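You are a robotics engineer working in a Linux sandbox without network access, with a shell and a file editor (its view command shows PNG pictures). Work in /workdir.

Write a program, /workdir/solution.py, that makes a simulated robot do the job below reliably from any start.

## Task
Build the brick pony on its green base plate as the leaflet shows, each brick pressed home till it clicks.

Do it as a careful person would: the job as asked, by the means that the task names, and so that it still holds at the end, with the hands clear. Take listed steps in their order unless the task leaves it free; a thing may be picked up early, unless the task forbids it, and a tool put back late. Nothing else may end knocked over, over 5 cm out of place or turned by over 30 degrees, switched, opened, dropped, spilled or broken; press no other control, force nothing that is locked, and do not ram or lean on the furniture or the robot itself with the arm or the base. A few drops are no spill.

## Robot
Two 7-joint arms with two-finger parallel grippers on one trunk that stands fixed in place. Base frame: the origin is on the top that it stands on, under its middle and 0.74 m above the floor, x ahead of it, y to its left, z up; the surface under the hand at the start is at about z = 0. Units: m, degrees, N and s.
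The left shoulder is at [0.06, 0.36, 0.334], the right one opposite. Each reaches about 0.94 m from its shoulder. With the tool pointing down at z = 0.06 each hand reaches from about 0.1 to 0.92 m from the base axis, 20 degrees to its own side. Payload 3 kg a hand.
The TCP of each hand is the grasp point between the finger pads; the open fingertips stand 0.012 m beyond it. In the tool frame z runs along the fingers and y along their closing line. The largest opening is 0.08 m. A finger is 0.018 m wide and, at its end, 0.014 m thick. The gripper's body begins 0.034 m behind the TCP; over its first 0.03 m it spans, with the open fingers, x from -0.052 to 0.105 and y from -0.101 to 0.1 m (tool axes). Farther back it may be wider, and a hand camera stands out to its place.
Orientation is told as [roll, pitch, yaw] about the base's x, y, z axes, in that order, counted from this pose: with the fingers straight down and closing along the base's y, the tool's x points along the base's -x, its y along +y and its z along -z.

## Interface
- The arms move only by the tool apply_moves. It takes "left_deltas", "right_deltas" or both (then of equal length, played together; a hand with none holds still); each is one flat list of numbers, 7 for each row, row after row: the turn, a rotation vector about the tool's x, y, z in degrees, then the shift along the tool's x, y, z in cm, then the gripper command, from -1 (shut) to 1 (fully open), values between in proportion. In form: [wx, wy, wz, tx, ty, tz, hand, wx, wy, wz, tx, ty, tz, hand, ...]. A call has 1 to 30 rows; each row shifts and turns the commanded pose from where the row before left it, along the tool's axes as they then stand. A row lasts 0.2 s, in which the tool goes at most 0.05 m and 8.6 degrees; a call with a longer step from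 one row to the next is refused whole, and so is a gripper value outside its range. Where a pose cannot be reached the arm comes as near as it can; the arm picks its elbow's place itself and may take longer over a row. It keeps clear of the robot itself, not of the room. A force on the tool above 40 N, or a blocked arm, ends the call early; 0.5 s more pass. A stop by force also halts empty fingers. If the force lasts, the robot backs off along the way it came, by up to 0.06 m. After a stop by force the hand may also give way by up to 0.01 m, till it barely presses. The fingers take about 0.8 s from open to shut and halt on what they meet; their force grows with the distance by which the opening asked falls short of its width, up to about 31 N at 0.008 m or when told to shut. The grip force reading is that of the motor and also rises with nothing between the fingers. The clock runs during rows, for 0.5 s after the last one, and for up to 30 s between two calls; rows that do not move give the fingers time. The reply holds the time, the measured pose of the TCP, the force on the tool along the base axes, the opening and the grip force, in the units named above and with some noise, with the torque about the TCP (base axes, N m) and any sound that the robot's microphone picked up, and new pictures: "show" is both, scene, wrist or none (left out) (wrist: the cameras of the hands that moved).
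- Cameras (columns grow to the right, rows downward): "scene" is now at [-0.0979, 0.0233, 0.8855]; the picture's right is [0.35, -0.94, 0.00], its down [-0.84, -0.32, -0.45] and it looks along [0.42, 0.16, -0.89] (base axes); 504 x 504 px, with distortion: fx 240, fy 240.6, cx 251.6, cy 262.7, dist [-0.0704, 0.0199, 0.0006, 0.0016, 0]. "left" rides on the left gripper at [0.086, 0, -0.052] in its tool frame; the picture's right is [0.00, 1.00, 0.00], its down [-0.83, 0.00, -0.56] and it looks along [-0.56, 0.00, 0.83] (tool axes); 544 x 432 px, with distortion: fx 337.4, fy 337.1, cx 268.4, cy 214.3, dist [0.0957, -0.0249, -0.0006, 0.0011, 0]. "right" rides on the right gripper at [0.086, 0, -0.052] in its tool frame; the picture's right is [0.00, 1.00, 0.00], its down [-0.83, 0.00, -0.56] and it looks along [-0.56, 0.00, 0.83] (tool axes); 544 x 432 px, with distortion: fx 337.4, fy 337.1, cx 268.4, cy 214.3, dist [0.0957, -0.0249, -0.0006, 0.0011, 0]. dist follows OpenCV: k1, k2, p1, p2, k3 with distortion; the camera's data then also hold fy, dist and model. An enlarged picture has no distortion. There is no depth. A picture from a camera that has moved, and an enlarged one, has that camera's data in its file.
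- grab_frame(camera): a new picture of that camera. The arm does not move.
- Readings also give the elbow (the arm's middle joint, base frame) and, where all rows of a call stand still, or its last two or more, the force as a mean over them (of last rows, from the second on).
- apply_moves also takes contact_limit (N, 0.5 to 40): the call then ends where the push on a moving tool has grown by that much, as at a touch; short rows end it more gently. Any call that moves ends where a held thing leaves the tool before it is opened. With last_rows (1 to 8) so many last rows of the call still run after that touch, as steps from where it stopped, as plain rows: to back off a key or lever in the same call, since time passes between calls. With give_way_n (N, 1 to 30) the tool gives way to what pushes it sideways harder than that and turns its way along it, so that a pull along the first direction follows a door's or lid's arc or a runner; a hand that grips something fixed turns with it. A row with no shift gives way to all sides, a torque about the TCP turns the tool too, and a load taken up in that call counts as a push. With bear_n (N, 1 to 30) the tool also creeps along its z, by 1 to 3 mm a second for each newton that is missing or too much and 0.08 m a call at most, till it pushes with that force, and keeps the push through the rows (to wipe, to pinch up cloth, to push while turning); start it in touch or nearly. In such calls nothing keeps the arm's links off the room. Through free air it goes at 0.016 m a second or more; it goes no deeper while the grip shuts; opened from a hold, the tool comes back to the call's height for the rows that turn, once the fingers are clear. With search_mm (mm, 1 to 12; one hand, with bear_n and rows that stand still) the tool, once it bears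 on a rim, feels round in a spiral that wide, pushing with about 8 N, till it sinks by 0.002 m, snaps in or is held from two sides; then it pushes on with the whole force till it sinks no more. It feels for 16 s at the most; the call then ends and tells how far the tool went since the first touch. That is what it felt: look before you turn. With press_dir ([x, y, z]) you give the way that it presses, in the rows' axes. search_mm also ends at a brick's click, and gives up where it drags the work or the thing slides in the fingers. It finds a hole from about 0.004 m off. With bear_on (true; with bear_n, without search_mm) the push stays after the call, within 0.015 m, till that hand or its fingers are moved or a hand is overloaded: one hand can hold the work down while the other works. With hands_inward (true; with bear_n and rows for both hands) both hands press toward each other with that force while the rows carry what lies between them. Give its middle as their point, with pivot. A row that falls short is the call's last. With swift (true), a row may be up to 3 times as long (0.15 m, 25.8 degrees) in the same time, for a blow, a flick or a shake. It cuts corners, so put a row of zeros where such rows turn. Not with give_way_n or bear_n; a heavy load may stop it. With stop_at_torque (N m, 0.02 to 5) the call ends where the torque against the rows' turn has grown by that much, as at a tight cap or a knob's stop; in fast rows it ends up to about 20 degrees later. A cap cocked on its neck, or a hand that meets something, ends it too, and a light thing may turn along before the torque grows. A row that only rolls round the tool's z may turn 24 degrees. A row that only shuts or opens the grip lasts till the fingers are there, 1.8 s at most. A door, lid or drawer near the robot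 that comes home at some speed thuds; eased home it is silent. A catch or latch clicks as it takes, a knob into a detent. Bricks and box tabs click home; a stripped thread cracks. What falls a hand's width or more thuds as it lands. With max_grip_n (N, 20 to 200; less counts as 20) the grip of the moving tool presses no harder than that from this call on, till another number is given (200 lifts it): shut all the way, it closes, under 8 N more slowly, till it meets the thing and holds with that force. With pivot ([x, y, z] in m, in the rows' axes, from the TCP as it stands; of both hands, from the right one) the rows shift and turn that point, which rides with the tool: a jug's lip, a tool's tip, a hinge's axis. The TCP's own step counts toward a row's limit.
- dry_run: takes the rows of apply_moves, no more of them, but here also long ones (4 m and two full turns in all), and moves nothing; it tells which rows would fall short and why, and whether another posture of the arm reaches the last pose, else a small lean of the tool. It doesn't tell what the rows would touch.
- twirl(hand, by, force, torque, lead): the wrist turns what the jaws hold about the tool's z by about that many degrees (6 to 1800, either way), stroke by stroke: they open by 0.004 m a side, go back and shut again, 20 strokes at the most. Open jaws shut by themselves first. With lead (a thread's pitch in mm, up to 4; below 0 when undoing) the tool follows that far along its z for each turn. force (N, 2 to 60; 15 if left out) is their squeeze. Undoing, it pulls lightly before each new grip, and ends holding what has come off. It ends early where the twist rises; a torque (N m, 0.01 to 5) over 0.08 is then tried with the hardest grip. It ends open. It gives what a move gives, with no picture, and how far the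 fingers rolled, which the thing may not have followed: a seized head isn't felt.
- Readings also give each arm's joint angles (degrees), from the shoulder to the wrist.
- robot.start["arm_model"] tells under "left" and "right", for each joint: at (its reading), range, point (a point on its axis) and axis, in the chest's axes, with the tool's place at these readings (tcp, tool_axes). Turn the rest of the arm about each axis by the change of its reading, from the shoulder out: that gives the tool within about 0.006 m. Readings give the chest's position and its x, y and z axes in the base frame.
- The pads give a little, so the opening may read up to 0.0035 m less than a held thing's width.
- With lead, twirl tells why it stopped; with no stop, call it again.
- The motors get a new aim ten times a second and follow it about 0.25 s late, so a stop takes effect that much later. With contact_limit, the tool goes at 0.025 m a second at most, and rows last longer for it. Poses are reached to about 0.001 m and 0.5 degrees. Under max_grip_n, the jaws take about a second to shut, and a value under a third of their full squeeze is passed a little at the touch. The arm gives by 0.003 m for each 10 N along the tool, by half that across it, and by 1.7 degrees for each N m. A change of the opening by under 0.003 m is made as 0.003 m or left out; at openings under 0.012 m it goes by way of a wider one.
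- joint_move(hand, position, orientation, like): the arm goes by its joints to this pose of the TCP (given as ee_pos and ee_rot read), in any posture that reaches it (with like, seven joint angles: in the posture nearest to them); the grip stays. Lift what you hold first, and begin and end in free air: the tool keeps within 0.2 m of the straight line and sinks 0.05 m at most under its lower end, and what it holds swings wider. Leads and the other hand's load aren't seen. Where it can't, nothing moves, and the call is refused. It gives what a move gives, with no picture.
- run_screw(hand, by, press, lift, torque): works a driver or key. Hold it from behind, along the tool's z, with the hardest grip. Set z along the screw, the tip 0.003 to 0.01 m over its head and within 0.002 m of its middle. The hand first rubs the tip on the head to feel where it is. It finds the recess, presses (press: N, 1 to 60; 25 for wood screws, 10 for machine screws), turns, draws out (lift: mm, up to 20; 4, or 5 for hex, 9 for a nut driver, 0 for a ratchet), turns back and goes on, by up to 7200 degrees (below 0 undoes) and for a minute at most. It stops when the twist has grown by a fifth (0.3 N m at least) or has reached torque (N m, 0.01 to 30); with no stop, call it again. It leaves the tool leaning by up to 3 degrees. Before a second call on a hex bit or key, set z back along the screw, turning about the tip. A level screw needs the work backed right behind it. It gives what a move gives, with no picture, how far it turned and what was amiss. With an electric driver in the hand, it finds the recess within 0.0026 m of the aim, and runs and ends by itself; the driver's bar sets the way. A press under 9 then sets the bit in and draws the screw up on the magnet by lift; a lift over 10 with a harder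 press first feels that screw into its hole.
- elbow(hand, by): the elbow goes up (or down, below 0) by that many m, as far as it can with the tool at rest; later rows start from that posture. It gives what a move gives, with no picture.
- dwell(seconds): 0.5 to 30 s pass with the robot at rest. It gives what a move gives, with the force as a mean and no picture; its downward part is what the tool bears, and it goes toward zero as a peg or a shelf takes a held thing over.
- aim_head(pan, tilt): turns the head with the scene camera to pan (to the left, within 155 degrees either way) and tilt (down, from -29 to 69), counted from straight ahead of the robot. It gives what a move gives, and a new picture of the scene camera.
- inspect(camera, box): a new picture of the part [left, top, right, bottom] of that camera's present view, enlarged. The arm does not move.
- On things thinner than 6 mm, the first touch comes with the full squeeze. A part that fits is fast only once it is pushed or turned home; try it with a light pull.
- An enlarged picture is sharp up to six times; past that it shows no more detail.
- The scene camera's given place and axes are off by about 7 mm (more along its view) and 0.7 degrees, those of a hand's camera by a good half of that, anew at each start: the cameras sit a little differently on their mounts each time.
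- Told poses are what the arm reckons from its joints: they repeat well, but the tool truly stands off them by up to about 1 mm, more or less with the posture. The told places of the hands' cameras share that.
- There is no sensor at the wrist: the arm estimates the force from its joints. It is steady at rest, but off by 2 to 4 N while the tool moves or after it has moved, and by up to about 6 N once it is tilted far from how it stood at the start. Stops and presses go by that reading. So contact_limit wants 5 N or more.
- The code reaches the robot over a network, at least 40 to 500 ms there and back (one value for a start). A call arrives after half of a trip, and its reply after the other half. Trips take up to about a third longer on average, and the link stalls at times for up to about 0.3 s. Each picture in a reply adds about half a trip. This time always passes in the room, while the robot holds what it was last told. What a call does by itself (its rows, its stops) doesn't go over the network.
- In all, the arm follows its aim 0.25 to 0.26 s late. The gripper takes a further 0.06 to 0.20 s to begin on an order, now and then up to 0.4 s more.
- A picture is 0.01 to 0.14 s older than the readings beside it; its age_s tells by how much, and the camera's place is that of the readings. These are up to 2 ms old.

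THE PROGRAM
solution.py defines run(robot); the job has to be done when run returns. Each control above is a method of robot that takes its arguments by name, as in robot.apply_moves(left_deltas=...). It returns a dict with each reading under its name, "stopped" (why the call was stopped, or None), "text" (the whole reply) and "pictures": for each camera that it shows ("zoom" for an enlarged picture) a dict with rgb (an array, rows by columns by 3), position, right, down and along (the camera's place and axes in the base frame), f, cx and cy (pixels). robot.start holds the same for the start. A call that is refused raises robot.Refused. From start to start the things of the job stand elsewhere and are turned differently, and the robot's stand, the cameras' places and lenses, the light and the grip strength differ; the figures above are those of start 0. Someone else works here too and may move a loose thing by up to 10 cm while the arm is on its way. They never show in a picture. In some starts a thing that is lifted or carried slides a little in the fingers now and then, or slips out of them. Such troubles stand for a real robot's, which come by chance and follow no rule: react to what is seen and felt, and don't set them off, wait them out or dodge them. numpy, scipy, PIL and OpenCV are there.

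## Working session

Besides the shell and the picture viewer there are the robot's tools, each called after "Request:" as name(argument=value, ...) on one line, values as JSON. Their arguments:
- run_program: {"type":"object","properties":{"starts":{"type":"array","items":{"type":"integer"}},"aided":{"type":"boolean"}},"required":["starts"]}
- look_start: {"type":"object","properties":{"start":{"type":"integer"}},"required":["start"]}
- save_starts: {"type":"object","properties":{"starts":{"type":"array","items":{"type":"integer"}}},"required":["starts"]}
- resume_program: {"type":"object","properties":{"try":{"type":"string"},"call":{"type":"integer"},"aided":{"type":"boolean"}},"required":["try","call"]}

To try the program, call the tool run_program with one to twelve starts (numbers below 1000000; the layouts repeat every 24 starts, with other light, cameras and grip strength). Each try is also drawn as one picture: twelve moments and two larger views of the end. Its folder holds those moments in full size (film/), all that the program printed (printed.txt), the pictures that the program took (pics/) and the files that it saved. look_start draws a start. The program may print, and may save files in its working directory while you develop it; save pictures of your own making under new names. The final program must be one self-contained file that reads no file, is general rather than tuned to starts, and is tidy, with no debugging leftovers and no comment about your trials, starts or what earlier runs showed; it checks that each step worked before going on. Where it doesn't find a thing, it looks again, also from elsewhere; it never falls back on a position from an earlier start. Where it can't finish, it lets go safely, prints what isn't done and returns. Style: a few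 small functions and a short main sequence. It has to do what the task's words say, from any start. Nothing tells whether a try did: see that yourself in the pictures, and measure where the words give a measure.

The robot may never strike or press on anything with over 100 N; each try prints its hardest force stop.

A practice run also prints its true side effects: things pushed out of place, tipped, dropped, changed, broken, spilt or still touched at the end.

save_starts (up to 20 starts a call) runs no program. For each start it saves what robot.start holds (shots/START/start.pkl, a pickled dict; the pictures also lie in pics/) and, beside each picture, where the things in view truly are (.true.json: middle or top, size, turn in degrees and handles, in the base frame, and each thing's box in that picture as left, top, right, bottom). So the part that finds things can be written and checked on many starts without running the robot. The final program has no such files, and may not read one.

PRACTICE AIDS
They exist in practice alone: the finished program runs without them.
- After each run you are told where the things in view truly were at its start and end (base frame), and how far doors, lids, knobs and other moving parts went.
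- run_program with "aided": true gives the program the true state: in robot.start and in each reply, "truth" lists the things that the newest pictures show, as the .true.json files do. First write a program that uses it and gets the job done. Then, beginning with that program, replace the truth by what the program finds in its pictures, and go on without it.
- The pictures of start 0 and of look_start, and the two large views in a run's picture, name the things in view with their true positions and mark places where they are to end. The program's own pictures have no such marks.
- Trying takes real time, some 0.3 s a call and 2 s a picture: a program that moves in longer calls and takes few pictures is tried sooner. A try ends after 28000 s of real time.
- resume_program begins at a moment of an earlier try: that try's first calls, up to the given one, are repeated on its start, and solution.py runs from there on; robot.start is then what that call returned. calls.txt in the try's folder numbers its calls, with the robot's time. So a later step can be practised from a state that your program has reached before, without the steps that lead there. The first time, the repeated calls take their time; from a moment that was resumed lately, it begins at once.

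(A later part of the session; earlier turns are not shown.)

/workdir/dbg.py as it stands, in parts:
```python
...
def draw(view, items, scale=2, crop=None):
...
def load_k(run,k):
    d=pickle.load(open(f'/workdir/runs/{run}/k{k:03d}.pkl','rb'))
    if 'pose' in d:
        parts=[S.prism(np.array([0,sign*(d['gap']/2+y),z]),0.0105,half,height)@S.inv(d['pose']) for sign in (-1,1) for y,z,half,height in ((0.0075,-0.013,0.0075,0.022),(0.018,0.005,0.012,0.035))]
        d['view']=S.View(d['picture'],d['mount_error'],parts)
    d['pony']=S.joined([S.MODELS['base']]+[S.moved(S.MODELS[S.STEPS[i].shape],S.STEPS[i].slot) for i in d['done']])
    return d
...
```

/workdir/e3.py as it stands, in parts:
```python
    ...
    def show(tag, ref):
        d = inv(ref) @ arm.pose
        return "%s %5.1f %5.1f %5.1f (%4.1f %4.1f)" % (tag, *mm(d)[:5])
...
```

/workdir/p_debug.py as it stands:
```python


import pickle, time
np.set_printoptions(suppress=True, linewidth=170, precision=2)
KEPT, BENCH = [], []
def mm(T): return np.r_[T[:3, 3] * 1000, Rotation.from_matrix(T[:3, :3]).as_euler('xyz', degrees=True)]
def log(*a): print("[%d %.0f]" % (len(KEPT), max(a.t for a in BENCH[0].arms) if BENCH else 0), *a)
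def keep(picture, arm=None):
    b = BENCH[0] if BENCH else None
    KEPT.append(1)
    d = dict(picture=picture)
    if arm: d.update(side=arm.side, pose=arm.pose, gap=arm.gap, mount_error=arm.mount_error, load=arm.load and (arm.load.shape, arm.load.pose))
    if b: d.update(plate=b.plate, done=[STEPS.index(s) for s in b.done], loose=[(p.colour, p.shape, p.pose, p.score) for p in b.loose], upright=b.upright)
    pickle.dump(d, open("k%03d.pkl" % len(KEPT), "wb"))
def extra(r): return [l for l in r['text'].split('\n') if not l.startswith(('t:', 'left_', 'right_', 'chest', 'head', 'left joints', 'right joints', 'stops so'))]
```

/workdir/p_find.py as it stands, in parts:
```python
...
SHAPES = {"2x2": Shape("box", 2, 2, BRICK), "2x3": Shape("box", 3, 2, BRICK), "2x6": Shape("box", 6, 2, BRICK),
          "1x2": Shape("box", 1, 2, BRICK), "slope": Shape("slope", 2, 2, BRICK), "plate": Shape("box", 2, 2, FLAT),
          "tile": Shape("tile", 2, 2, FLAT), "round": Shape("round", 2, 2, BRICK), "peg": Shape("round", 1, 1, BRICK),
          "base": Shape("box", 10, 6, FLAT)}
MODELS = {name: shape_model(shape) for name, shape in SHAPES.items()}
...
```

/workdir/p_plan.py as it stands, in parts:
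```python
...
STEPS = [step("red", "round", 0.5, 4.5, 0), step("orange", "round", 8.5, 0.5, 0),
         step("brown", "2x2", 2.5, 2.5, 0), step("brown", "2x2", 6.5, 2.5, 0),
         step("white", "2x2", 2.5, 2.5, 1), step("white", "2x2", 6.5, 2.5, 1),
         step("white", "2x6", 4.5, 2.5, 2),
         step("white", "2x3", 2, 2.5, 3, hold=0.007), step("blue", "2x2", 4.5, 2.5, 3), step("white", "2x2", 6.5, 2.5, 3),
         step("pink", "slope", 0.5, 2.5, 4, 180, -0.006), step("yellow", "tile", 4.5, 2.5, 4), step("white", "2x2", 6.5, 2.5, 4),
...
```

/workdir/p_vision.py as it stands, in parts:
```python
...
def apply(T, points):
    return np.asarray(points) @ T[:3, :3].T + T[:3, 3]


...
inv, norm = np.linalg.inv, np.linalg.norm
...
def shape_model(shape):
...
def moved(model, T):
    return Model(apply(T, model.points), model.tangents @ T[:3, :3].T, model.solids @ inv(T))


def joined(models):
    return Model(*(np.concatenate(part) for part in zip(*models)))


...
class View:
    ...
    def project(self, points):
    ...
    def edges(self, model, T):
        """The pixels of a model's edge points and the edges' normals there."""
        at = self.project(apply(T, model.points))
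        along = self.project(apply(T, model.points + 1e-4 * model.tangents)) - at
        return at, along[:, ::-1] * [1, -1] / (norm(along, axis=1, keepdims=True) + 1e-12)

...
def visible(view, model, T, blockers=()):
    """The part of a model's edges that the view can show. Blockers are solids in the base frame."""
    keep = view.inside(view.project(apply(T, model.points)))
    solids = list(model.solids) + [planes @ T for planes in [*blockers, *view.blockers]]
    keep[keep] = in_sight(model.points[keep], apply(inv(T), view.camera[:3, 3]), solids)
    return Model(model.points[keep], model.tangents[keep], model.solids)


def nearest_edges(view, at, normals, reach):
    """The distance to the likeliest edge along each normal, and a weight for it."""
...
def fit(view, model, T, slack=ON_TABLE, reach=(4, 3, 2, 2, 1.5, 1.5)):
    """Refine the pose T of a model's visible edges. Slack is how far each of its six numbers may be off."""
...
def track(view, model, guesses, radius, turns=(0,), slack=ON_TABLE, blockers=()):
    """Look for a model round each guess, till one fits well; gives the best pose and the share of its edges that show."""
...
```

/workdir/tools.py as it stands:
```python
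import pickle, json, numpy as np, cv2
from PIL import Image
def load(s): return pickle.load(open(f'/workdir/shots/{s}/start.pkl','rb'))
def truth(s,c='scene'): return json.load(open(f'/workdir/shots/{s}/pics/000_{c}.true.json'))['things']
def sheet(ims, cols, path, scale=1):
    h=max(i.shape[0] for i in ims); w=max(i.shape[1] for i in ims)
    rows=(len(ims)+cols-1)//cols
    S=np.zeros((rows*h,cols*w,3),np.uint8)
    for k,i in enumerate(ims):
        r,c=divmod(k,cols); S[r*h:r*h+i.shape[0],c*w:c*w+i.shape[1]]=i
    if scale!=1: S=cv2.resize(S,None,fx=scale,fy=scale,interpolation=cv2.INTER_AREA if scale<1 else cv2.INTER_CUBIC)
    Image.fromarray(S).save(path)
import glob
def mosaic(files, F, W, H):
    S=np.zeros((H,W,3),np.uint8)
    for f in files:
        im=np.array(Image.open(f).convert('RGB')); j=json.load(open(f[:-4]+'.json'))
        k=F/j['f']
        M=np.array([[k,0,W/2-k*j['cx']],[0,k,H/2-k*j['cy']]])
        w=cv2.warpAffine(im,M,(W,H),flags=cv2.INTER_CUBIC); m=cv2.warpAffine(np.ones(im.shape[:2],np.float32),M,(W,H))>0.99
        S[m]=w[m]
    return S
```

```bash
cd /workdir && export OMP_NUM_THREADS=1 && cat > t17.py <<'E'
from dbg import *
ims=[]
for k,shape,mode in ((65,'slope','seat'),(61,'slope','table'),(84,'slope','table'),(83,'1x2','seat')):
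    d=load_k('018_start22',k); v=d['view']; m=S.MODELS[shape]
    if mode=='seat':
        st=S.STEPS[len(d['done'])]
        plate,sh=S.track(v,d['pony'],[d['plate']],0.003,(-1,0,1),S.NEARLY_FLAT,m.solids@S.inv(d['pose']@d['load'][1])); T=plate@st.slot
    else:
        T=min((p[2] for p in d['loose'] if p[1]==shape),key=lambda T:np.linalg.norm((T-d['pose'])[:2,3])); T,sh=S.track(v,m,[T],0.005)
    at=v.project(S.apply(T,S.visible(v,m,T).points)); c=at.mean(0).astype(int); c[1]=min(c[1],432-80)
    ims.append(draw(v,[(at,(0,255,0))],4,(c[0]-80,c[1]-80,c[0]+80,c[1]+80)))
sheet(ims,2,'v/show.png')
E
python t17.py
```

```text
(no output)
```

View /workdir/v/show.png

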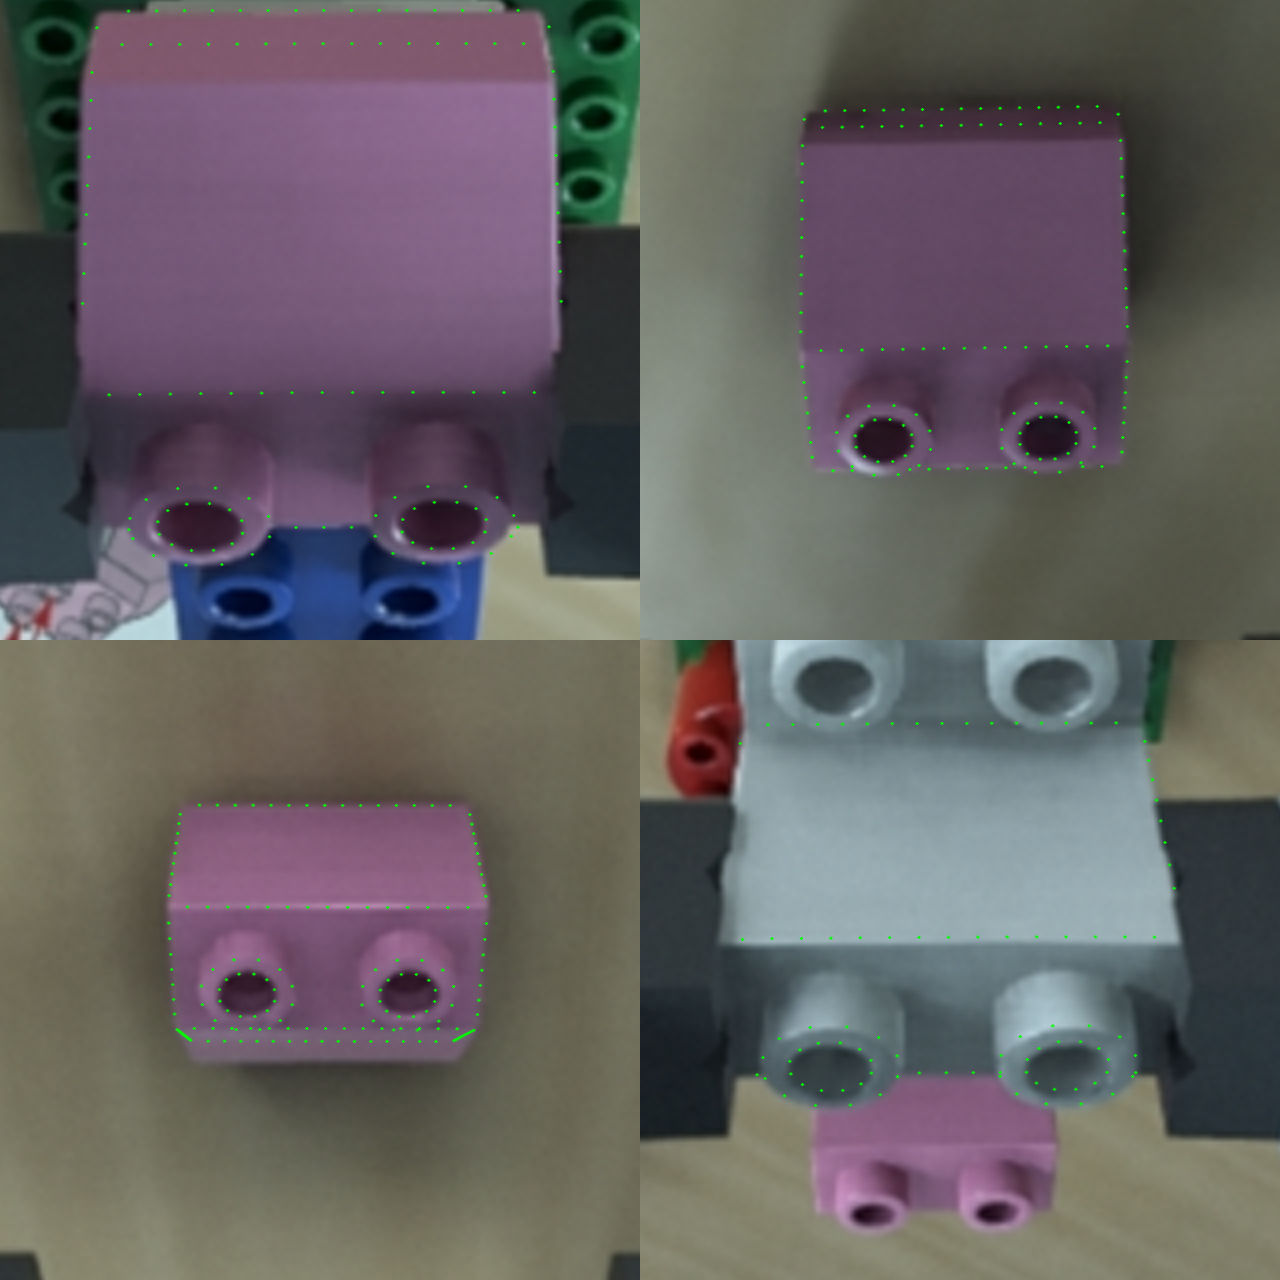

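```bash
cd /workdir && export OMP_NUM_THREADS=1 && cat > t17.py <<'E'
from dbg import *
data=[]
for run,ks in (('018_start22',[23,27,31,39,44,48,52,56,60,65,69,74,79,83,88]),):
    for k in ks:
        d=load_k(run,k); d['done']=d['done']+[len(d['done'])]; data.append(d)
picks=[]
for k,shape in ((61,'slope'),(84,'slope'),(49,'2x3'),(53,'2x2'),(20,'round'),(66,'tile')):
    d=load_k('018_start22',k); T=min((p[2] for p in d['loose'] if p[1]==shape),key=lambda T:np.linalg.norm((T-d['pose'])[:2,3]))
    picks.append([d['view'],shape,S.track(d['view'],S.MODELS[shape],[T],0.005)[0]])
def res(v,m,T):
    seen=S.visible(v,m,T); T=S.fit(v,seen,T,S.FREE,(2.5,2,1.5,1.5)); at,n=v.edges(seen,T); miss,w=S.nearest_edges(v,at,n,2)
    return T,np.mean(w*np.exp(-(miss/0.5)**2))
def score():
    S.MODELS.update({n:S.shape_model(s) for n,s in S.SHAPES.items()}); a=[]
    for d in data:
        m=S.joined([S.MODELS['base']]+[S.moved(S.MODELS[S.STEPS[i].shape],S.STEPS[i].slot) for i in d['done']])
        T,s=res(d['view'],m,d['plate']); a.append(s)
    b=[res(v,S.MODELS[sh],T)[1] for v,sh,T in picks]
    return np.mean(a),np.mean(b),np.mean(b[:2])
for name,vals in (('LIP',(6,6.4,6.8,7.2,7.6)),('PLAY',(0,0.05,0.1,0.15,0.25)),('STUD_H',(3.6,3.8,4,4.2,4.4,4.6)),('STUD_R',(4.5,4.6,4.7,4.8,4.9)),('HOLE_R',(2.7,2.8,2.9,3.0))):
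    r=[]
    for x in vals: setattr(S,name,x/1000); r.append(score())
    print(name,' '.join('%.2f:%.3f/%.3f/%.3f'%(x,*s) for x,s in zip(vals,r)))
    setattr(S,name,vals[np.argmax([s[2] if name=='LIP' else s[0]+s[1] for s in r])]/1000)
E
python t17.py
```

```text
LIP 6.00:0.365/0.605/0.550 6.40:0.365/0.614/0.576 6.80:0.365/0.621/0.597 7.20:0.366/0.608/0.558 7.60:0.365/0.602/0.540
PLAY 0.00:0.332/0.597/0.556 0.05:0.346/0.607/0.581 0.10:0.358/0.612/0.586 0.15:0.365/0.621/0.597 0.25:0.373/0.622/0.596
STUD_H 3.60:0.336/0.619/0.579 3.80:0.356/0.628/0.599 4.00:0.367/0.631/0.609 4.20:0.373/0.622/0.596 4.40:0.366/0.606/0.567 4.60:0.356/0.598/0.548
STUD_R 4.50:0.350/0.612/0.592 4.60:0.365/0.628/0.608 4.70:0.365/0.630/0.604 4.80:0.352/0.615/0.592 4.90:0.332/0.598/0.578
HOLE_R 2.70:0.350/0.597/0.563 2.80:0.364/0.626/0.597 2.90:0.363/0.626/0.606 3.00:0.347/0.602/0.597
```

```bash
cd /workdir && wc -l p_*.py && cat build.sh && cat p_vision.py
```

```text
  138 p_arm.py
  101 p_bench.py
   15 p_debug.py
   99 p_find.py
   20 p_leaf.py
  136 p_look.py
   93 p_plan.py
  364 p_task.py
  254 p_vision.py
 1220 total
cat p_vision.py p_find.py p_leaf.py p_arm.py p_plan.py p_bench.py p_debug.py p_look.py p_task.py > solution.py
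import itertools
from collections import Counter, defaultdict, namedtuple
from dataclasses import dataclass, replace

import cv2
import numpy as np
from scipy.optimize import least_squares
from scipy.spatial.transform import Rotation

PITCH, BRICK, FLAT = 0.016, 0.0192, 0.0064
STUD_H, STUD_R, HOLE_R, PLAY, LIP = 0.0042, 0.00466, 0.00283, 0.00015, 0.0034

Shape = namedtuple("Shape", "form nx ny height")
Model = namedtuple("Model", "points tangents solids")


def pose(position=(0, 0, 0), yaw=0.0, pitch=0.0, roll=0.0):
    T = np.eye(4)
    T[:3, :3] = Rotation.from_euler("xyz", [roll, pitch, yaw], degrees=True).as_matrix()
    T[:3, 3] = position
    return T


def nudge(step):
    """The pose of a shift (m) and a rotation vector (rad)."""
    T = pose(step[:3])
    T[:3, :3] = Rotation.from_rotvec(step[3:]).as_matrix()
    return T


def twist(T):
    return np.r_[T[:3, 3], Rotation.from_matrix(T[:3, :3]).as_rotvec()]


def apply(T, points):
    return np.asarray(points) @ T[:3, :3].T + T[:3, 3]


def yaw_of(T):
    return np.degrees(np.arctan2(T[1, 0], T[0, 0]))


inv, norm = np.linalg.inv, np.linalg.norm


def circle(centre, radius, count):
    a = (np.arange(count) + 0.5) * 2 * np.pi / count
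    out = np.c_[np.cos(a), np.sin(a), 0 * a]
    return np.asarray(centre) + radius * out, np.cross([0, 0, 1], out)


def segment(a, b, spacing=0.002):
    a, b = np.asarray(a, float), np.asarray(b, float)
    count = max(1, int(norm(b - a) / spacing))
    along = (np.arange(count)[:, None] + 1) / (count + 1)
    return a + along * (b - a), np.tile((b - a) / norm(b - a), (count, 1))


def prism(centre, hx, hy, height, round_=False):
    """An upright convex solid as 18 planes (normal, offset); inside is where all are negative."""
    a = np.arange(16) * np.pi / 8
    normals = np.r_[np.c_[np.cos(a), np.sin(a), 0 * a], [[0, 0, 1], [0, 0, -1]]]
    reach = np.full(16, hx) if round_ else hx * abs(np.cos(a)) + hy * abs(np.sin(a))
    return np.c_[normals, -np.r_[reach, height, 0] - normals @ centre]


def studs(shape):
    columns = {"tile": 0, "slope": 1}.get(shape.form, shape.nx)
    return [np.array([(i - (shape.nx - 1) / 2) * PITCH, (j - (shape.ny - 1) / 2) * PITCH, shape.height])
            for i in range(columns) for j in range(shape.ny)]


def shape_model(shape):
    hx, hy, h = shape.nx * PITCH / 2 - PLAY, shape.ny * PITCH / 2 - PLAY, shape.height
    solids = [prism(np.zeros(3), hx, hy, h, shape.form == "round")]
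    if shape.form == "round":
        edges = [circle((0, 0, z), hx, 24 * shape.nx) for z in (0, h)]
    else:
        side = [(-hx, 0), (hx, 0), (hx, h), (-hx, h)]
        if shape.form == "slope":
            side[2:3] = [(hx, LIP), (0, h)]
            solids[0][2] = np.array([h - LIP, 0, hx, -hx * h]) / np.hypot(h - LIP, hx)
        edges = [segment((x, -hy, z), (x, hy, z)) for x, z in side]
        edges += [segment((a[0], y, a[1]), (b[0], y, b[1]))
                  for a, b in zip(side, side[1:] + side[:1]) for y in (-hy, hy)]
    for foot in studs(shape):
        edges += [circle(foot + [0, 0, STUD_H], radius, 12) for radius in (STUD_R, HOLE_R)]
        solids.append(prism(foot, STUD_R, STUD_R, STUD_H, True))
    return Model(*(np.concatenate(part) for part in zip(*edges)), np.array(solids))


def moved(model, T):
    return Model(apply(T, model.points), model.tangents @ T[:3, :3].T, model.solids @ inv(T))


def joined(models):
    return Model(*(np.concatenate(part) for part in zip(*models)))


def in_sight(points, eye, solids):
    """Which of the points no solid hides from the eye."""
    seen = np.ones(len(points), bool)
    points = np.c_[points, np.ones(len(points))]
    for planes in solids:
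        start, end = points @ planes.T + 0.0002, planes @ np.r_[eye, 1] + 0.0002
        cut = start / (start - end + 1e-12)
        enter, leave = np.where(start > end, cut, 0).max(1), np.where(start < end, cut, 1).min(1)
        seen &= enter >= leave
    return seen


def camera_of(picture):
    camera = pose(picture["position"])
    camera[:3, :3] = Rotation.from_matrix(np.c_[picture["right"], picture["down"], picture["along"]]).as_matrix()
    return camera


class View:
    """A picture with its camera, and the strength and direction of its edges."""

    def __init__(self, picture, mount_error=np.eye(4), blockers=()):
        self.camera, self.rgb, self.blockers = camera_of(picture) @ mount_error, picture["rgb"], list(blockers)
        self.K = np.array([[picture["f"], 0, picture["cx"]], [0, picture.get("fy", picture["f"]), picture["cy"]], [0, 0, 1]])
        self.dist = np.array(picture.get("dist", np.zeros(5)), float)
        self.smooth = cv2.GaussianBlur(self.rgb.astype(np.float32), (0, 0), 0.7) + 12
        gx, gy = (cv2.Scharr(np.log(self.smooth), cv2.CV_32F, *axis) / 32 for axis in ((1, 0), (0, 1)))
        xx, yy, xy = (gx * gx).sum(2), (gy * gy).sum(2), (gx * gy).sum(2)
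        self.grain = 2.5 * np.sqrt(np.percentile(xx + yy, 40))
        self.field = np.dstack([xx - yy, 2 * xy]) / (xx + yy + self.grain ** 2)[..., None]

    def project(self, points):
        x, y, z = np.moveaxis(apply(inv(self.camera), points), -1, 0)
        x, y = (np.clip(c / np.maximum(z, 1e-3), -1.3, 1.3) for c in (x, y))
        k1, k2, p1, p2, k3 = self.dist
        r = x * x + y * y
        gain = 1 + r * (k1 + r * (k2 + r * k3))
        bent = np.stack([x * gain + 2 * p1 * x * y + p2 * (r + 2 * x * x), y * gain + 2 * p2 * x * y + p1 * (r + 2 * y * y)], -1)
        return bent * np.diag(self.K)[:2] + self.K[:2, 2]

    def back(self, pixels, z):
        """Where the rays through these pixels meet the level z."""
        flat = cv2.undistortPoints(np.array(pixels, float).reshape(-1, 1, 2), self.K, self.dist)[:, 0]
        rays = np.c_[flat, np.ones(len(flat))] @ self.camera[:3, :3].T
        return self.camera[:3, 3] + rays * (z - self.camera[2, 3]) / rays[:, 2:]

    def inside(self, pixels, margin=3):
        return ((pixels > margin) & (pixels < np.array(self.rgb.shape[1::-1]) - 1 - margin)).all(-1)

    def edges(self, model, T):
        """The pixels of a model's edge points and the edges' normals there."""
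        at = self.project(apply(T, model.points))
        along = self.project(apply(T, model.points + 1e-4 * model.tangents)) - at
        return at, along[:, ::-1] * [1, -1] / (norm(along, axis=1, keepdims=True) + 1e-12)

    def scale(self, point):
        """Pixels for each metre at that point."""
        return self.K[0, 0] / norm(point - self.camera[:3, 3])


def evidence(field, at, normals):
    """From -1 to 1: how well the picture shows an edge with that normal at each pixel."""
    nx, ny = normals.T
    return (sample(field, at) * np.c_[nx * nx - ny * ny, 2 * nx * ny]).sum(-1) if len(nx) else np.zeros(at.shape[:-1])


def sample(image, pixels):
    pixels = np.asarray(pixels, np.float32)
    flat = pixels.reshape(-1, pixels.shape[-2], 2)
    values = cv2.remap(image, flat, None, cv2.INTER_LINEAR, borderMode=cv2.BORDER_REPLICATE)
    return values.reshape(pixels.shape[:-1] + image.shape[2:])


def visible(view, model, T, blockers=()):
    """The part of a model's edges that the view can show. Blockers are solids in the base frame."""
    keep = view.inside(view.project(apply(T, model.points)))
    solids = list(model.solids) + [planes @ T for planes in [*blockers, *view.blockers]]
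    keep[keep] = in_sight(model.points[keep], apply(inv(T), view.camera[:3, 3]), solids)
    return Model(model.points[keep], model.tangents[keep], model.solids)


def nearest_edges(view, at, normals, reach):
    """The distance to the likeliest edge along each normal, and a weight for it."""
    steps = np.arange(-np.ceil(reach) - 1, np.ceil(reach) + 1.1, 0.5)
    profile = sample(view.smooth, at[:, None] + steps[:, None] * normals[:, None])
    profile /= profile.mean(1, keepdims=True)
    slope = norm(profile[:, 2:] - profile[:, :-2], axis=2)
    before, peak, after = slope[:, :-2], slope[:, 1:-1], slope[:, 2:]
    strength = peak / (peak + 2 * view.grain) * (peak >= before) * (peak > after) * (peak > 0.7 * view.grain)
    best = np.arange(len(at)), (strength * np.exp(-(steps[2:-2] / reach) ** 2)).argmax(1)
    vertex = 0.25 * (after - before) / np.maximum(2 * peak - before - after, 1e-9)
    return steps[2:-2][best[1]] + np.clip(vertex[best], -0.5, 0.5), strength[best]


ON_TABLE = np.array([1, 1, 1e-7, 1e-7, 1e-7, 10])


def fit(view, model, T, slack=ON_TABLE, reach=(4, 3, 2, 2, 1.5, 1.5)):
    """Refine the pose T of a model's visible edges. Slack is how far each of its six numbers may be off."""
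    change = np.zeros(6)
    for pixels in reach if len(model.points) > 5 else ():
        at, normals = view.edges(model, T @ nudge(change))
        miss, weight = nearest_edges(view, at, normals, pixels)
        J = np.stack([((view.project(apply(T @ nudge(change + 1e-5 * e), model.points)) - at) * normals).sum(1) / 1e-5
                      for e in np.eye(6)], 1)
        step = np.zeros(6)
        for softness in (1, 0.5, 0.35):
            w = weight / (1 + ((miss - J @ step) / (softness * pixels)) ** 2) ** 2
            step = np.linalg.solve(J.T * w @ J + np.diag(1 / slack ** 2), J.T * w @ miss - change / slack ** 2)
        change += step
    return T @ nudge(change)


def support(view, model, T):
    """The evidence for each of a model's visible edge points."""
    return evidence(view.field, *view.edges(model, T))


def search(view, model, T, radius, turns=(0,), blockers=(), step=0.001):
    """The best pose among level shifts and turns of T."""
    line = np.arange(-round(radius / step), round(radius / step) + 1) * step
    grid = np.array([shift for shift in itertools.product(line, line) if norm(shift) <= radius + 1e-9])
    field = cv2.GaussianBlur(view.field, (0, 0), max(0.5, 0.5 * step * view.scale(T[:3, 3])))
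    best = (-np.inf, T)
    for turn in turns:
        turned = T @ pose(yaw=turn)
        seen = visible(view, model, turned, blockers)
        at, normals = view.edges(seen, turned)
        points = apply(turned, seen.points)
        drift = np.stack([view.project(points + shift) - at for shift in 1e-3 * np.eye(3)[:2]]) / 1e-3
        scores = (evidence(field, at + np.tensordot(grid, drift, 1), normals) - 0.15).sum(1)
        if scores.max() > best[0]:
            best = (scores.max(), pose(np.r_[grid[scores.argmax()], 0]) @ turned)
    return best[1]


def settle(view, model, T, slack=ON_TABLE, blockers=()):
    """Fit a pose that is right within about a millimetre; gives it with the evidence for its edges."""
    wide = max(2.0, 0.0012 * view.scale(T[:3, 3]))
    seen = visible(view, model, T, blockers)
    T = fit(view, seen, T, slack, np.geomspace(wide, max(1.3, 0.4 * wide), 6))
    return T, support(view, seen, T)


def track(view, model, guesses, radius, turns=(0,), slack=ON_TABLE, blockers=()):
    """Look for a model round each guess, till one fits well; gives the best pose and the share of its edges that show."""
    best = None, 0
    for T in guesses:
        T = search(view, model, T, radius, turns, blockers, max(0.0007, radius / 16))
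        T, votes = settle(view, model, settle(view, model, T, slack, blockers)[0], slack, blockers)
        if len(votes) > 15 and votes.mean() > best[1]:
            best = T, votes.mean()
        if best[1] > 0.75:
            break
    return best
```

```bash
cd /workdir && cat p_find.py p_arm.py
```

```text
# ---------------------------------------------------------------- finding the pieces

SHAPES = {"2x2": Shape("box", 2, 2, BRICK), "2x3": Shape("box", 3, 2, BRICK), "2x6": Shape("box", 6, 2, BRICK),
          "1x2": Shape("box", 1, 2, BRICK), "slope": Shape("slope", 2, 2, BRICK), "plate": Shape("box", 2, 2, FLAT),
          "tile": Shape("tile", 2, 2, FLAT), "round": Shape("round", 2, 2, BRICK), "peg": Shape("round", 1, 1, BRICK),
          "base": Shape("box", 10, 6, FLAT)}
MODELS = {name: shape_model(shape) for name, shape in SHAPES.items()}
KINDS = {"white": ("2x2", "2x3", "2x6", "1x2", "slope", "peg"), "pink": ("slope", "plate"), "blue": ("2x2",),
         "brown": ("2x2",), "red": ("round",), "orange": ("round",), "yellow": ("tile",), "green": ("base",)}
# Logarithms of red over green, blue over green and brightness, each against the wood around.
TINTS = [("wood", 0, 0, 0), ("wood", -0.02, 0.03, -0.55), ("wood", 0.1, -0.12, 0.2), ("white", -0.15, 0.2, 0.2),
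         ("white", -0.15, 0.2, -0.25), ("pink", 0.27, 0.4, 0), ("blue", -0.54, 0.8, -0.7), ("brown", 0.12, 0.06, -0.85),
         ("red", 0.82, 0.19, -0.8), ("orange", 0.49, -0.45, -0.5), ("yellow", 0.14, -0.9, -0.35),
         ("green", -0.8, -0.1, -0.7), ("green", -0.45, 0.0, -0.3)]


@dataclass(eq=False)
class Found:
    colour: str
    shape: str
    pose: np.ndarray
    score: float


def symmetry(shape):
    """The least turn, in degrees, that leaves a shape as it was."""
    return 360 if shape.form == "slope" else 90 if shape.nx == shape.ny else 180


def tint(log):
    red, green, blue = np.moveaxis(log, -1, 0)
    return np.stack([red - green, blue - green, log.mean(-1)], -1)


def colour_map(view):
    """The name of the colour at each pixel."""
    small = cv2.resize(view.rgb, None, fx=0.25, fy=0.25, interpolation=cv2.INTER_AREA)
    red, blue, light = np.moveaxis(tint(np.log(small + 12.0)), -1, 0)
    wood = (red - blue > 0.03) & (abs(red - 0.08) < 0.22) & (blue > -0.6)
    if wood.any():
        wood &= light > np.median(light[wood]) - 0.5
        small[~wood] = np.median(small[wood], 0)
    around = cv2.resize(cv2.medianBlur(small, 35), view.rgb.shape[1::-1])
    seen = tint(np.log(cv2.blur(view.smooth, (3, 3)) / (around + np.float32(12))))
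    far = [(((seen - np.float32(known[1:])) * np.float32([1, 1, 0.3])) ** 2).sum(-1) for known in TINTS]
    return np.array([known[0] for known in TINTS])[np.argmin(far, 0)]


def outline(view, name, T):
    mask = np.zeros(view.rgb.shape[:2], np.uint8)
    hull = cv2.convexHull(view.project(apply(T, MODELS[name].points)).round().astype(np.int32))
    return cv2.fillConvexPoly(mask, hull, 1) > 0


def identify(view, colour, blob, blockers=()):
    """The piece of that colour that best explains a blob of pixels, or None."""
    pixels, best = np.argwhere(blob)[:, ::-1], None
    for name in KINDS[colour]:
        shape, model = SHAPES[name], MODELS[name]
        spread = view.back(pixels[::7], 0.6 * shape.height)
        T = pose(np.r_[spread.mean(0)[:2], 0])
        if not 0.25 < len(pixels) / max(1, outline(view, name, T).sum()) < 2.8:
            continue
        turns = np.arange(0, 1 if name == "peg" else symmetry(shape), 18 / max(shape.nx, shape.ny))
        T = search(view, model, T, 0.018 if name == "base" else 0.009, turns, blockers, 0.0015)
        T, votes = settle(view, model, settle(view, model, T, ON_TABLE, blockers)[0], ON_TABLE, blockers)
        shown = outline(view, name, T)
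        whole = view.inside(view.project(apply(T, model.points))).mean()
        if whole < 0.85 or len(votes) < 25 or votes.mean() < 0.5 or blob[shown].mean() < 0.4:
            continue
        score = (votes - 0.4).sum() * (blob & shown).sum() / (blob | shown).sum()
        if best is None or score > best.score:
            best = Found(colour, name, T, score)
    return best


def blind_parts(view):
    """The pixels at the rim of a picture and those that the fingers cover."""
    height, width = view.rgb.shape[:2]
    pixels = np.stack(np.meshgrid(np.arange(2, width, 4), np.arange(2, height, 4)), -1)
    hidden = ~in_sight(view.back(pixels, 0), view.camera[:3, 3], view.blockers).reshape(pixels.shape[:2])
    blind = cv2.resize(hidden.astype(np.uint8), (width, height), interpolation=cv2.INTER_NEAREST)
    blind[[0, -1]] = blind[:, [0, -1]] = 1
    return cv2.dilate(blind, np.ones((5, 5))) > 0


def detect(view, wanted=KINDS, blockers=()):
    """The pieces of the wanted colours that stand on the table in this view."""
    colours, blind, found = colour_map(view), blind_parts(view), []
    for colour in wanted:
        mask = cv2.morphologyEx((colours == colour).astype(np.uint8), cv2.MORPH_CLOSE, np.ones((3, 3)))
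        count, labels, stats, _ = cv2.connectedComponentsWithStats(cv2.morphologyEx(mask, cv2.MORPH_OPEN, np.ones((4, 4))))
        for i in range(1, count):
            blob = labels == i
            if stats[i, cv2.CC_STAT_AREA] > 50 and (colour == "green" or not blind[blob].any()):
                found.append(identify(view, colour, blob, blockers))
    return [piece for piece in found if piece]


# ---------------------------------------------------------------- the arms
# A hand's frame is the one its readings tell: z runs up the fingers, y across them, and the camera rides at -x.

TO_TOOL = np.array([-1, 1, -1])
STILL = [0.0] * 6


class Trouble(Exception):
    """Something did not go as planned; the step is planned anew."""


def row(change):
    return [*np.degrees(change[3:]) * TO_TOOL, *change[:3] * 100 * TO_TOOL]


class Chain:
    """The kinematics of one arm, for many postures at once."""

    def __init__(self, start, side):
        model = start["arm_model"][side]
        axes, chest = np.array(start["chest axes"]), np.array(start["chest position"])
        self.zero, self.limits = np.radians(model["at"]), np.radians(model["range"]).T
        self.points, self.axes = model["point"] @ axes + chest, model["axis"] @ axes
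        self.hand = pose(model["tcp"] @ axes + chest)
        self.hand[:3, :3] = Rotation.from_matrix((model["tool_axes"] @ axes).T * TO_TOOL).as_matrix()

    def forward(self, joints):
        """The hand's poses, and a point on each joint's axis with that axis."""
        R, shift, points, axes = np.eye(3)[None], np.zeros((len(joints), 3)), [], []
        for point, axis, turn in zip(self.points, self.axes, (joints - self.zero).T[..., None, None]):
            points.append(R @ point + shift)
            cross = np.cross(np.eye(3), axis / norm(axis))
            R = R @ (np.eye(3) + np.sin(turn) * cross + (1 - np.cos(turn)) * (cross @ cross))
            axes.append(R @ axis)
            shift = points[-1] - R @ point
        hands = np.tile(np.eye(4), (len(joints), 1, 1))
        hands[:, :3, :3], hands[:, :3, 3] = R, shift
        return hands @ self.hand, np.stack(points, 1), np.stack(axes, 1)

    def solve(self, goals, joints, rounds=20):
        """Postures near these that bring the hand to the goals, and by how much each misses."""
        for _ in range(rounds):
            hands, points, axes = self.forward(joints)
            turn = np.cross(hands[:, :3, :3], goals[..., :3, :3], axis=-2).sum(-1) / 2
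            miss = np.c_[goals[..., :3, 3] - hands[:, :3, 3], 0.3 * turn]
            J = np.concatenate([np.cross(axes, hands[:, None, :3, 3] - points), 0.3 * axes], 2)
            step = (J @ np.linalg.solve(J.transpose(0, 2, 1) @ J + 1e-4 * np.eye(6), miss[..., None]))[..., 0]
            joints = np.clip(joints + step / np.maximum(1, abs(step).max(1, keepdims=True) / 0.4),
                             self.limits[0] + 0.08, self.limits[1] - 0.08)
        return joints, abs(hands - goals).max((1, 2))


class Arm:
    def __init__(self, robot, side):
        self.robot, self.side, self.chain = robot, side, Chain(robot.start, side)
        self.sign = 1 if side == "left" else -1
        self.read(robot.start)
        self.opening, self.load, self.parked = self.gap, None, False
        self.mount_error = np.eye(4)

    def read(self, reply):
        told = {key[len(self.side) + 1:]: value for key, value in reply.items() if key.startswith(self.side)}
        self.pose, self.joints = pose(told["ee_pos"], *told["ee_rot"][::-1]), np.radians(told["joint angles"])
        self.gap, self.force = told["finger_gap"], np.array(told.get("mean force", told["force"]))
        self.t = reply["t"]  #DBG
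        return reply

    def bearing(self, points):
        """The direction from the shoulder, in degrees."""
        x, y, _ = (points - self.chain.points[0]).T
        return np.degrees(np.arctan2(y, x))

    def natural(self, hands, swing=0):
        """Rough postures for these poses of the hand, with the elbow up or swung to a side."""
        bearing = self.bearing(hands[:, :3, 3] + 0.2 * hands[:, :3, 2])
        yaw = np.degrees(np.arctan2(-hands[:, 0, 1], hands[:, 1, 1]))
        joints = np.tile([swing, 25.0, -swing, 130, 0, 30, 0], (len(hands), 1))
        joints[:, 0] -= self.sign * bearing
        joints[:, 6] = (self.sign * (yaw - bearing) + 225) % 360 - 225
        return np.radians(joints)

    def rows(self, way, stride=0.04):
        """The rows that lead from the present pose through these poses."""
        rows = []
        for start, goal in zip([self.pose] + list(way), way):
            change = twist(inv(start) @ goal)
            count = int(np.ceil(max(1, norm(change[:3]) / stride, np.degrees(norm(change[3:])) / 8)))
            rows += [row(twist(inv(nudge(change * i / count)) @ nudge(change * (i + 1) / count))) for i in range(count)]
        return rows

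    def deltas(self, rows):
        return {self.side + "_deltas": [float(value) for each in rows for value in [*each, self.opening / 0.04 - 1]]}

    def send(self, rows, **options):
        for first in range(0, len(rows), 30):
            reply = self.read(self.robot.apply_moves(**self.deltas(rows[first:first + 30]), **options))
            if reply["stopped"] or "heard" in reply["text"]: log("told", extra(reply))
            if reply["stopped"]:
                break
        return reply

    def can_follow(self, way):
        rows = [row(twist(inv(a) @ b)) for a, b in zip([self.pose] + list(way), way)]
        text = self.robot.dry_run(**self.deltas(rows))["text"]
        if "fall short" in text: log("dry", text[:250])
        return "fall short" not in text

    def move(self, *way, stride=0.04):
        """Go through these poses and come to rest at the last."""
        stopped = self.send(self.rows(way, stride) + [STILL])["stopped"]
        miss = twist(inv(self.pose) @ way[-1])
        if stopped or norm(miss[:3]) > 0.005 or norm(miss[3:]) > 0.04:
            raise Trouble(f"the {self.side} hand did not get to its place: {stopped}")

    def shift(self, offset, turn=0.0):
        """Shift the hand's aim along the base axes and turn it about the upright, leaving its tilt alone."""
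        return self.send([row(np.r_[offset @ self.pose[:3, :3], np.radians(turn) * self.pose[2, :3]]), STILL])

    def grip(self, opening):
        self.opening = min(opening, 0.08)
        self.send([STILL])

    def jump(self, goal, joints):
        angles = Rotation.from_matrix(goal[:3, :3]).as_euler("xyz", degrees=True)
        try:
            self.read(self.robot.joint_move(hand=self.side, position=goal[:3, 3].tolist(), orientation=angles.tolist(),
                                            like=np.degrees(joints).tolist()))
        except self.robot.Refused as refusal:
            raise Trouble(refusal)

    def look(self):
        picture, = self.robot.grab_frame(camera=self.side)["pictures"].values()
        parts = [prism(np.array([0, sign * (self.gap / 2 + y), z]), 0.0105, half, height) @ inv(self.pose)
                 for sign in (-1, 1) for y, z, half, height in ((0.0075, -0.013, 0.0075, 0.022), (0.018, 0.005, 0.012, 0.035))]
        keep(picture, self)  #DBG
        return View(picture, self.mount_error, parts)
```

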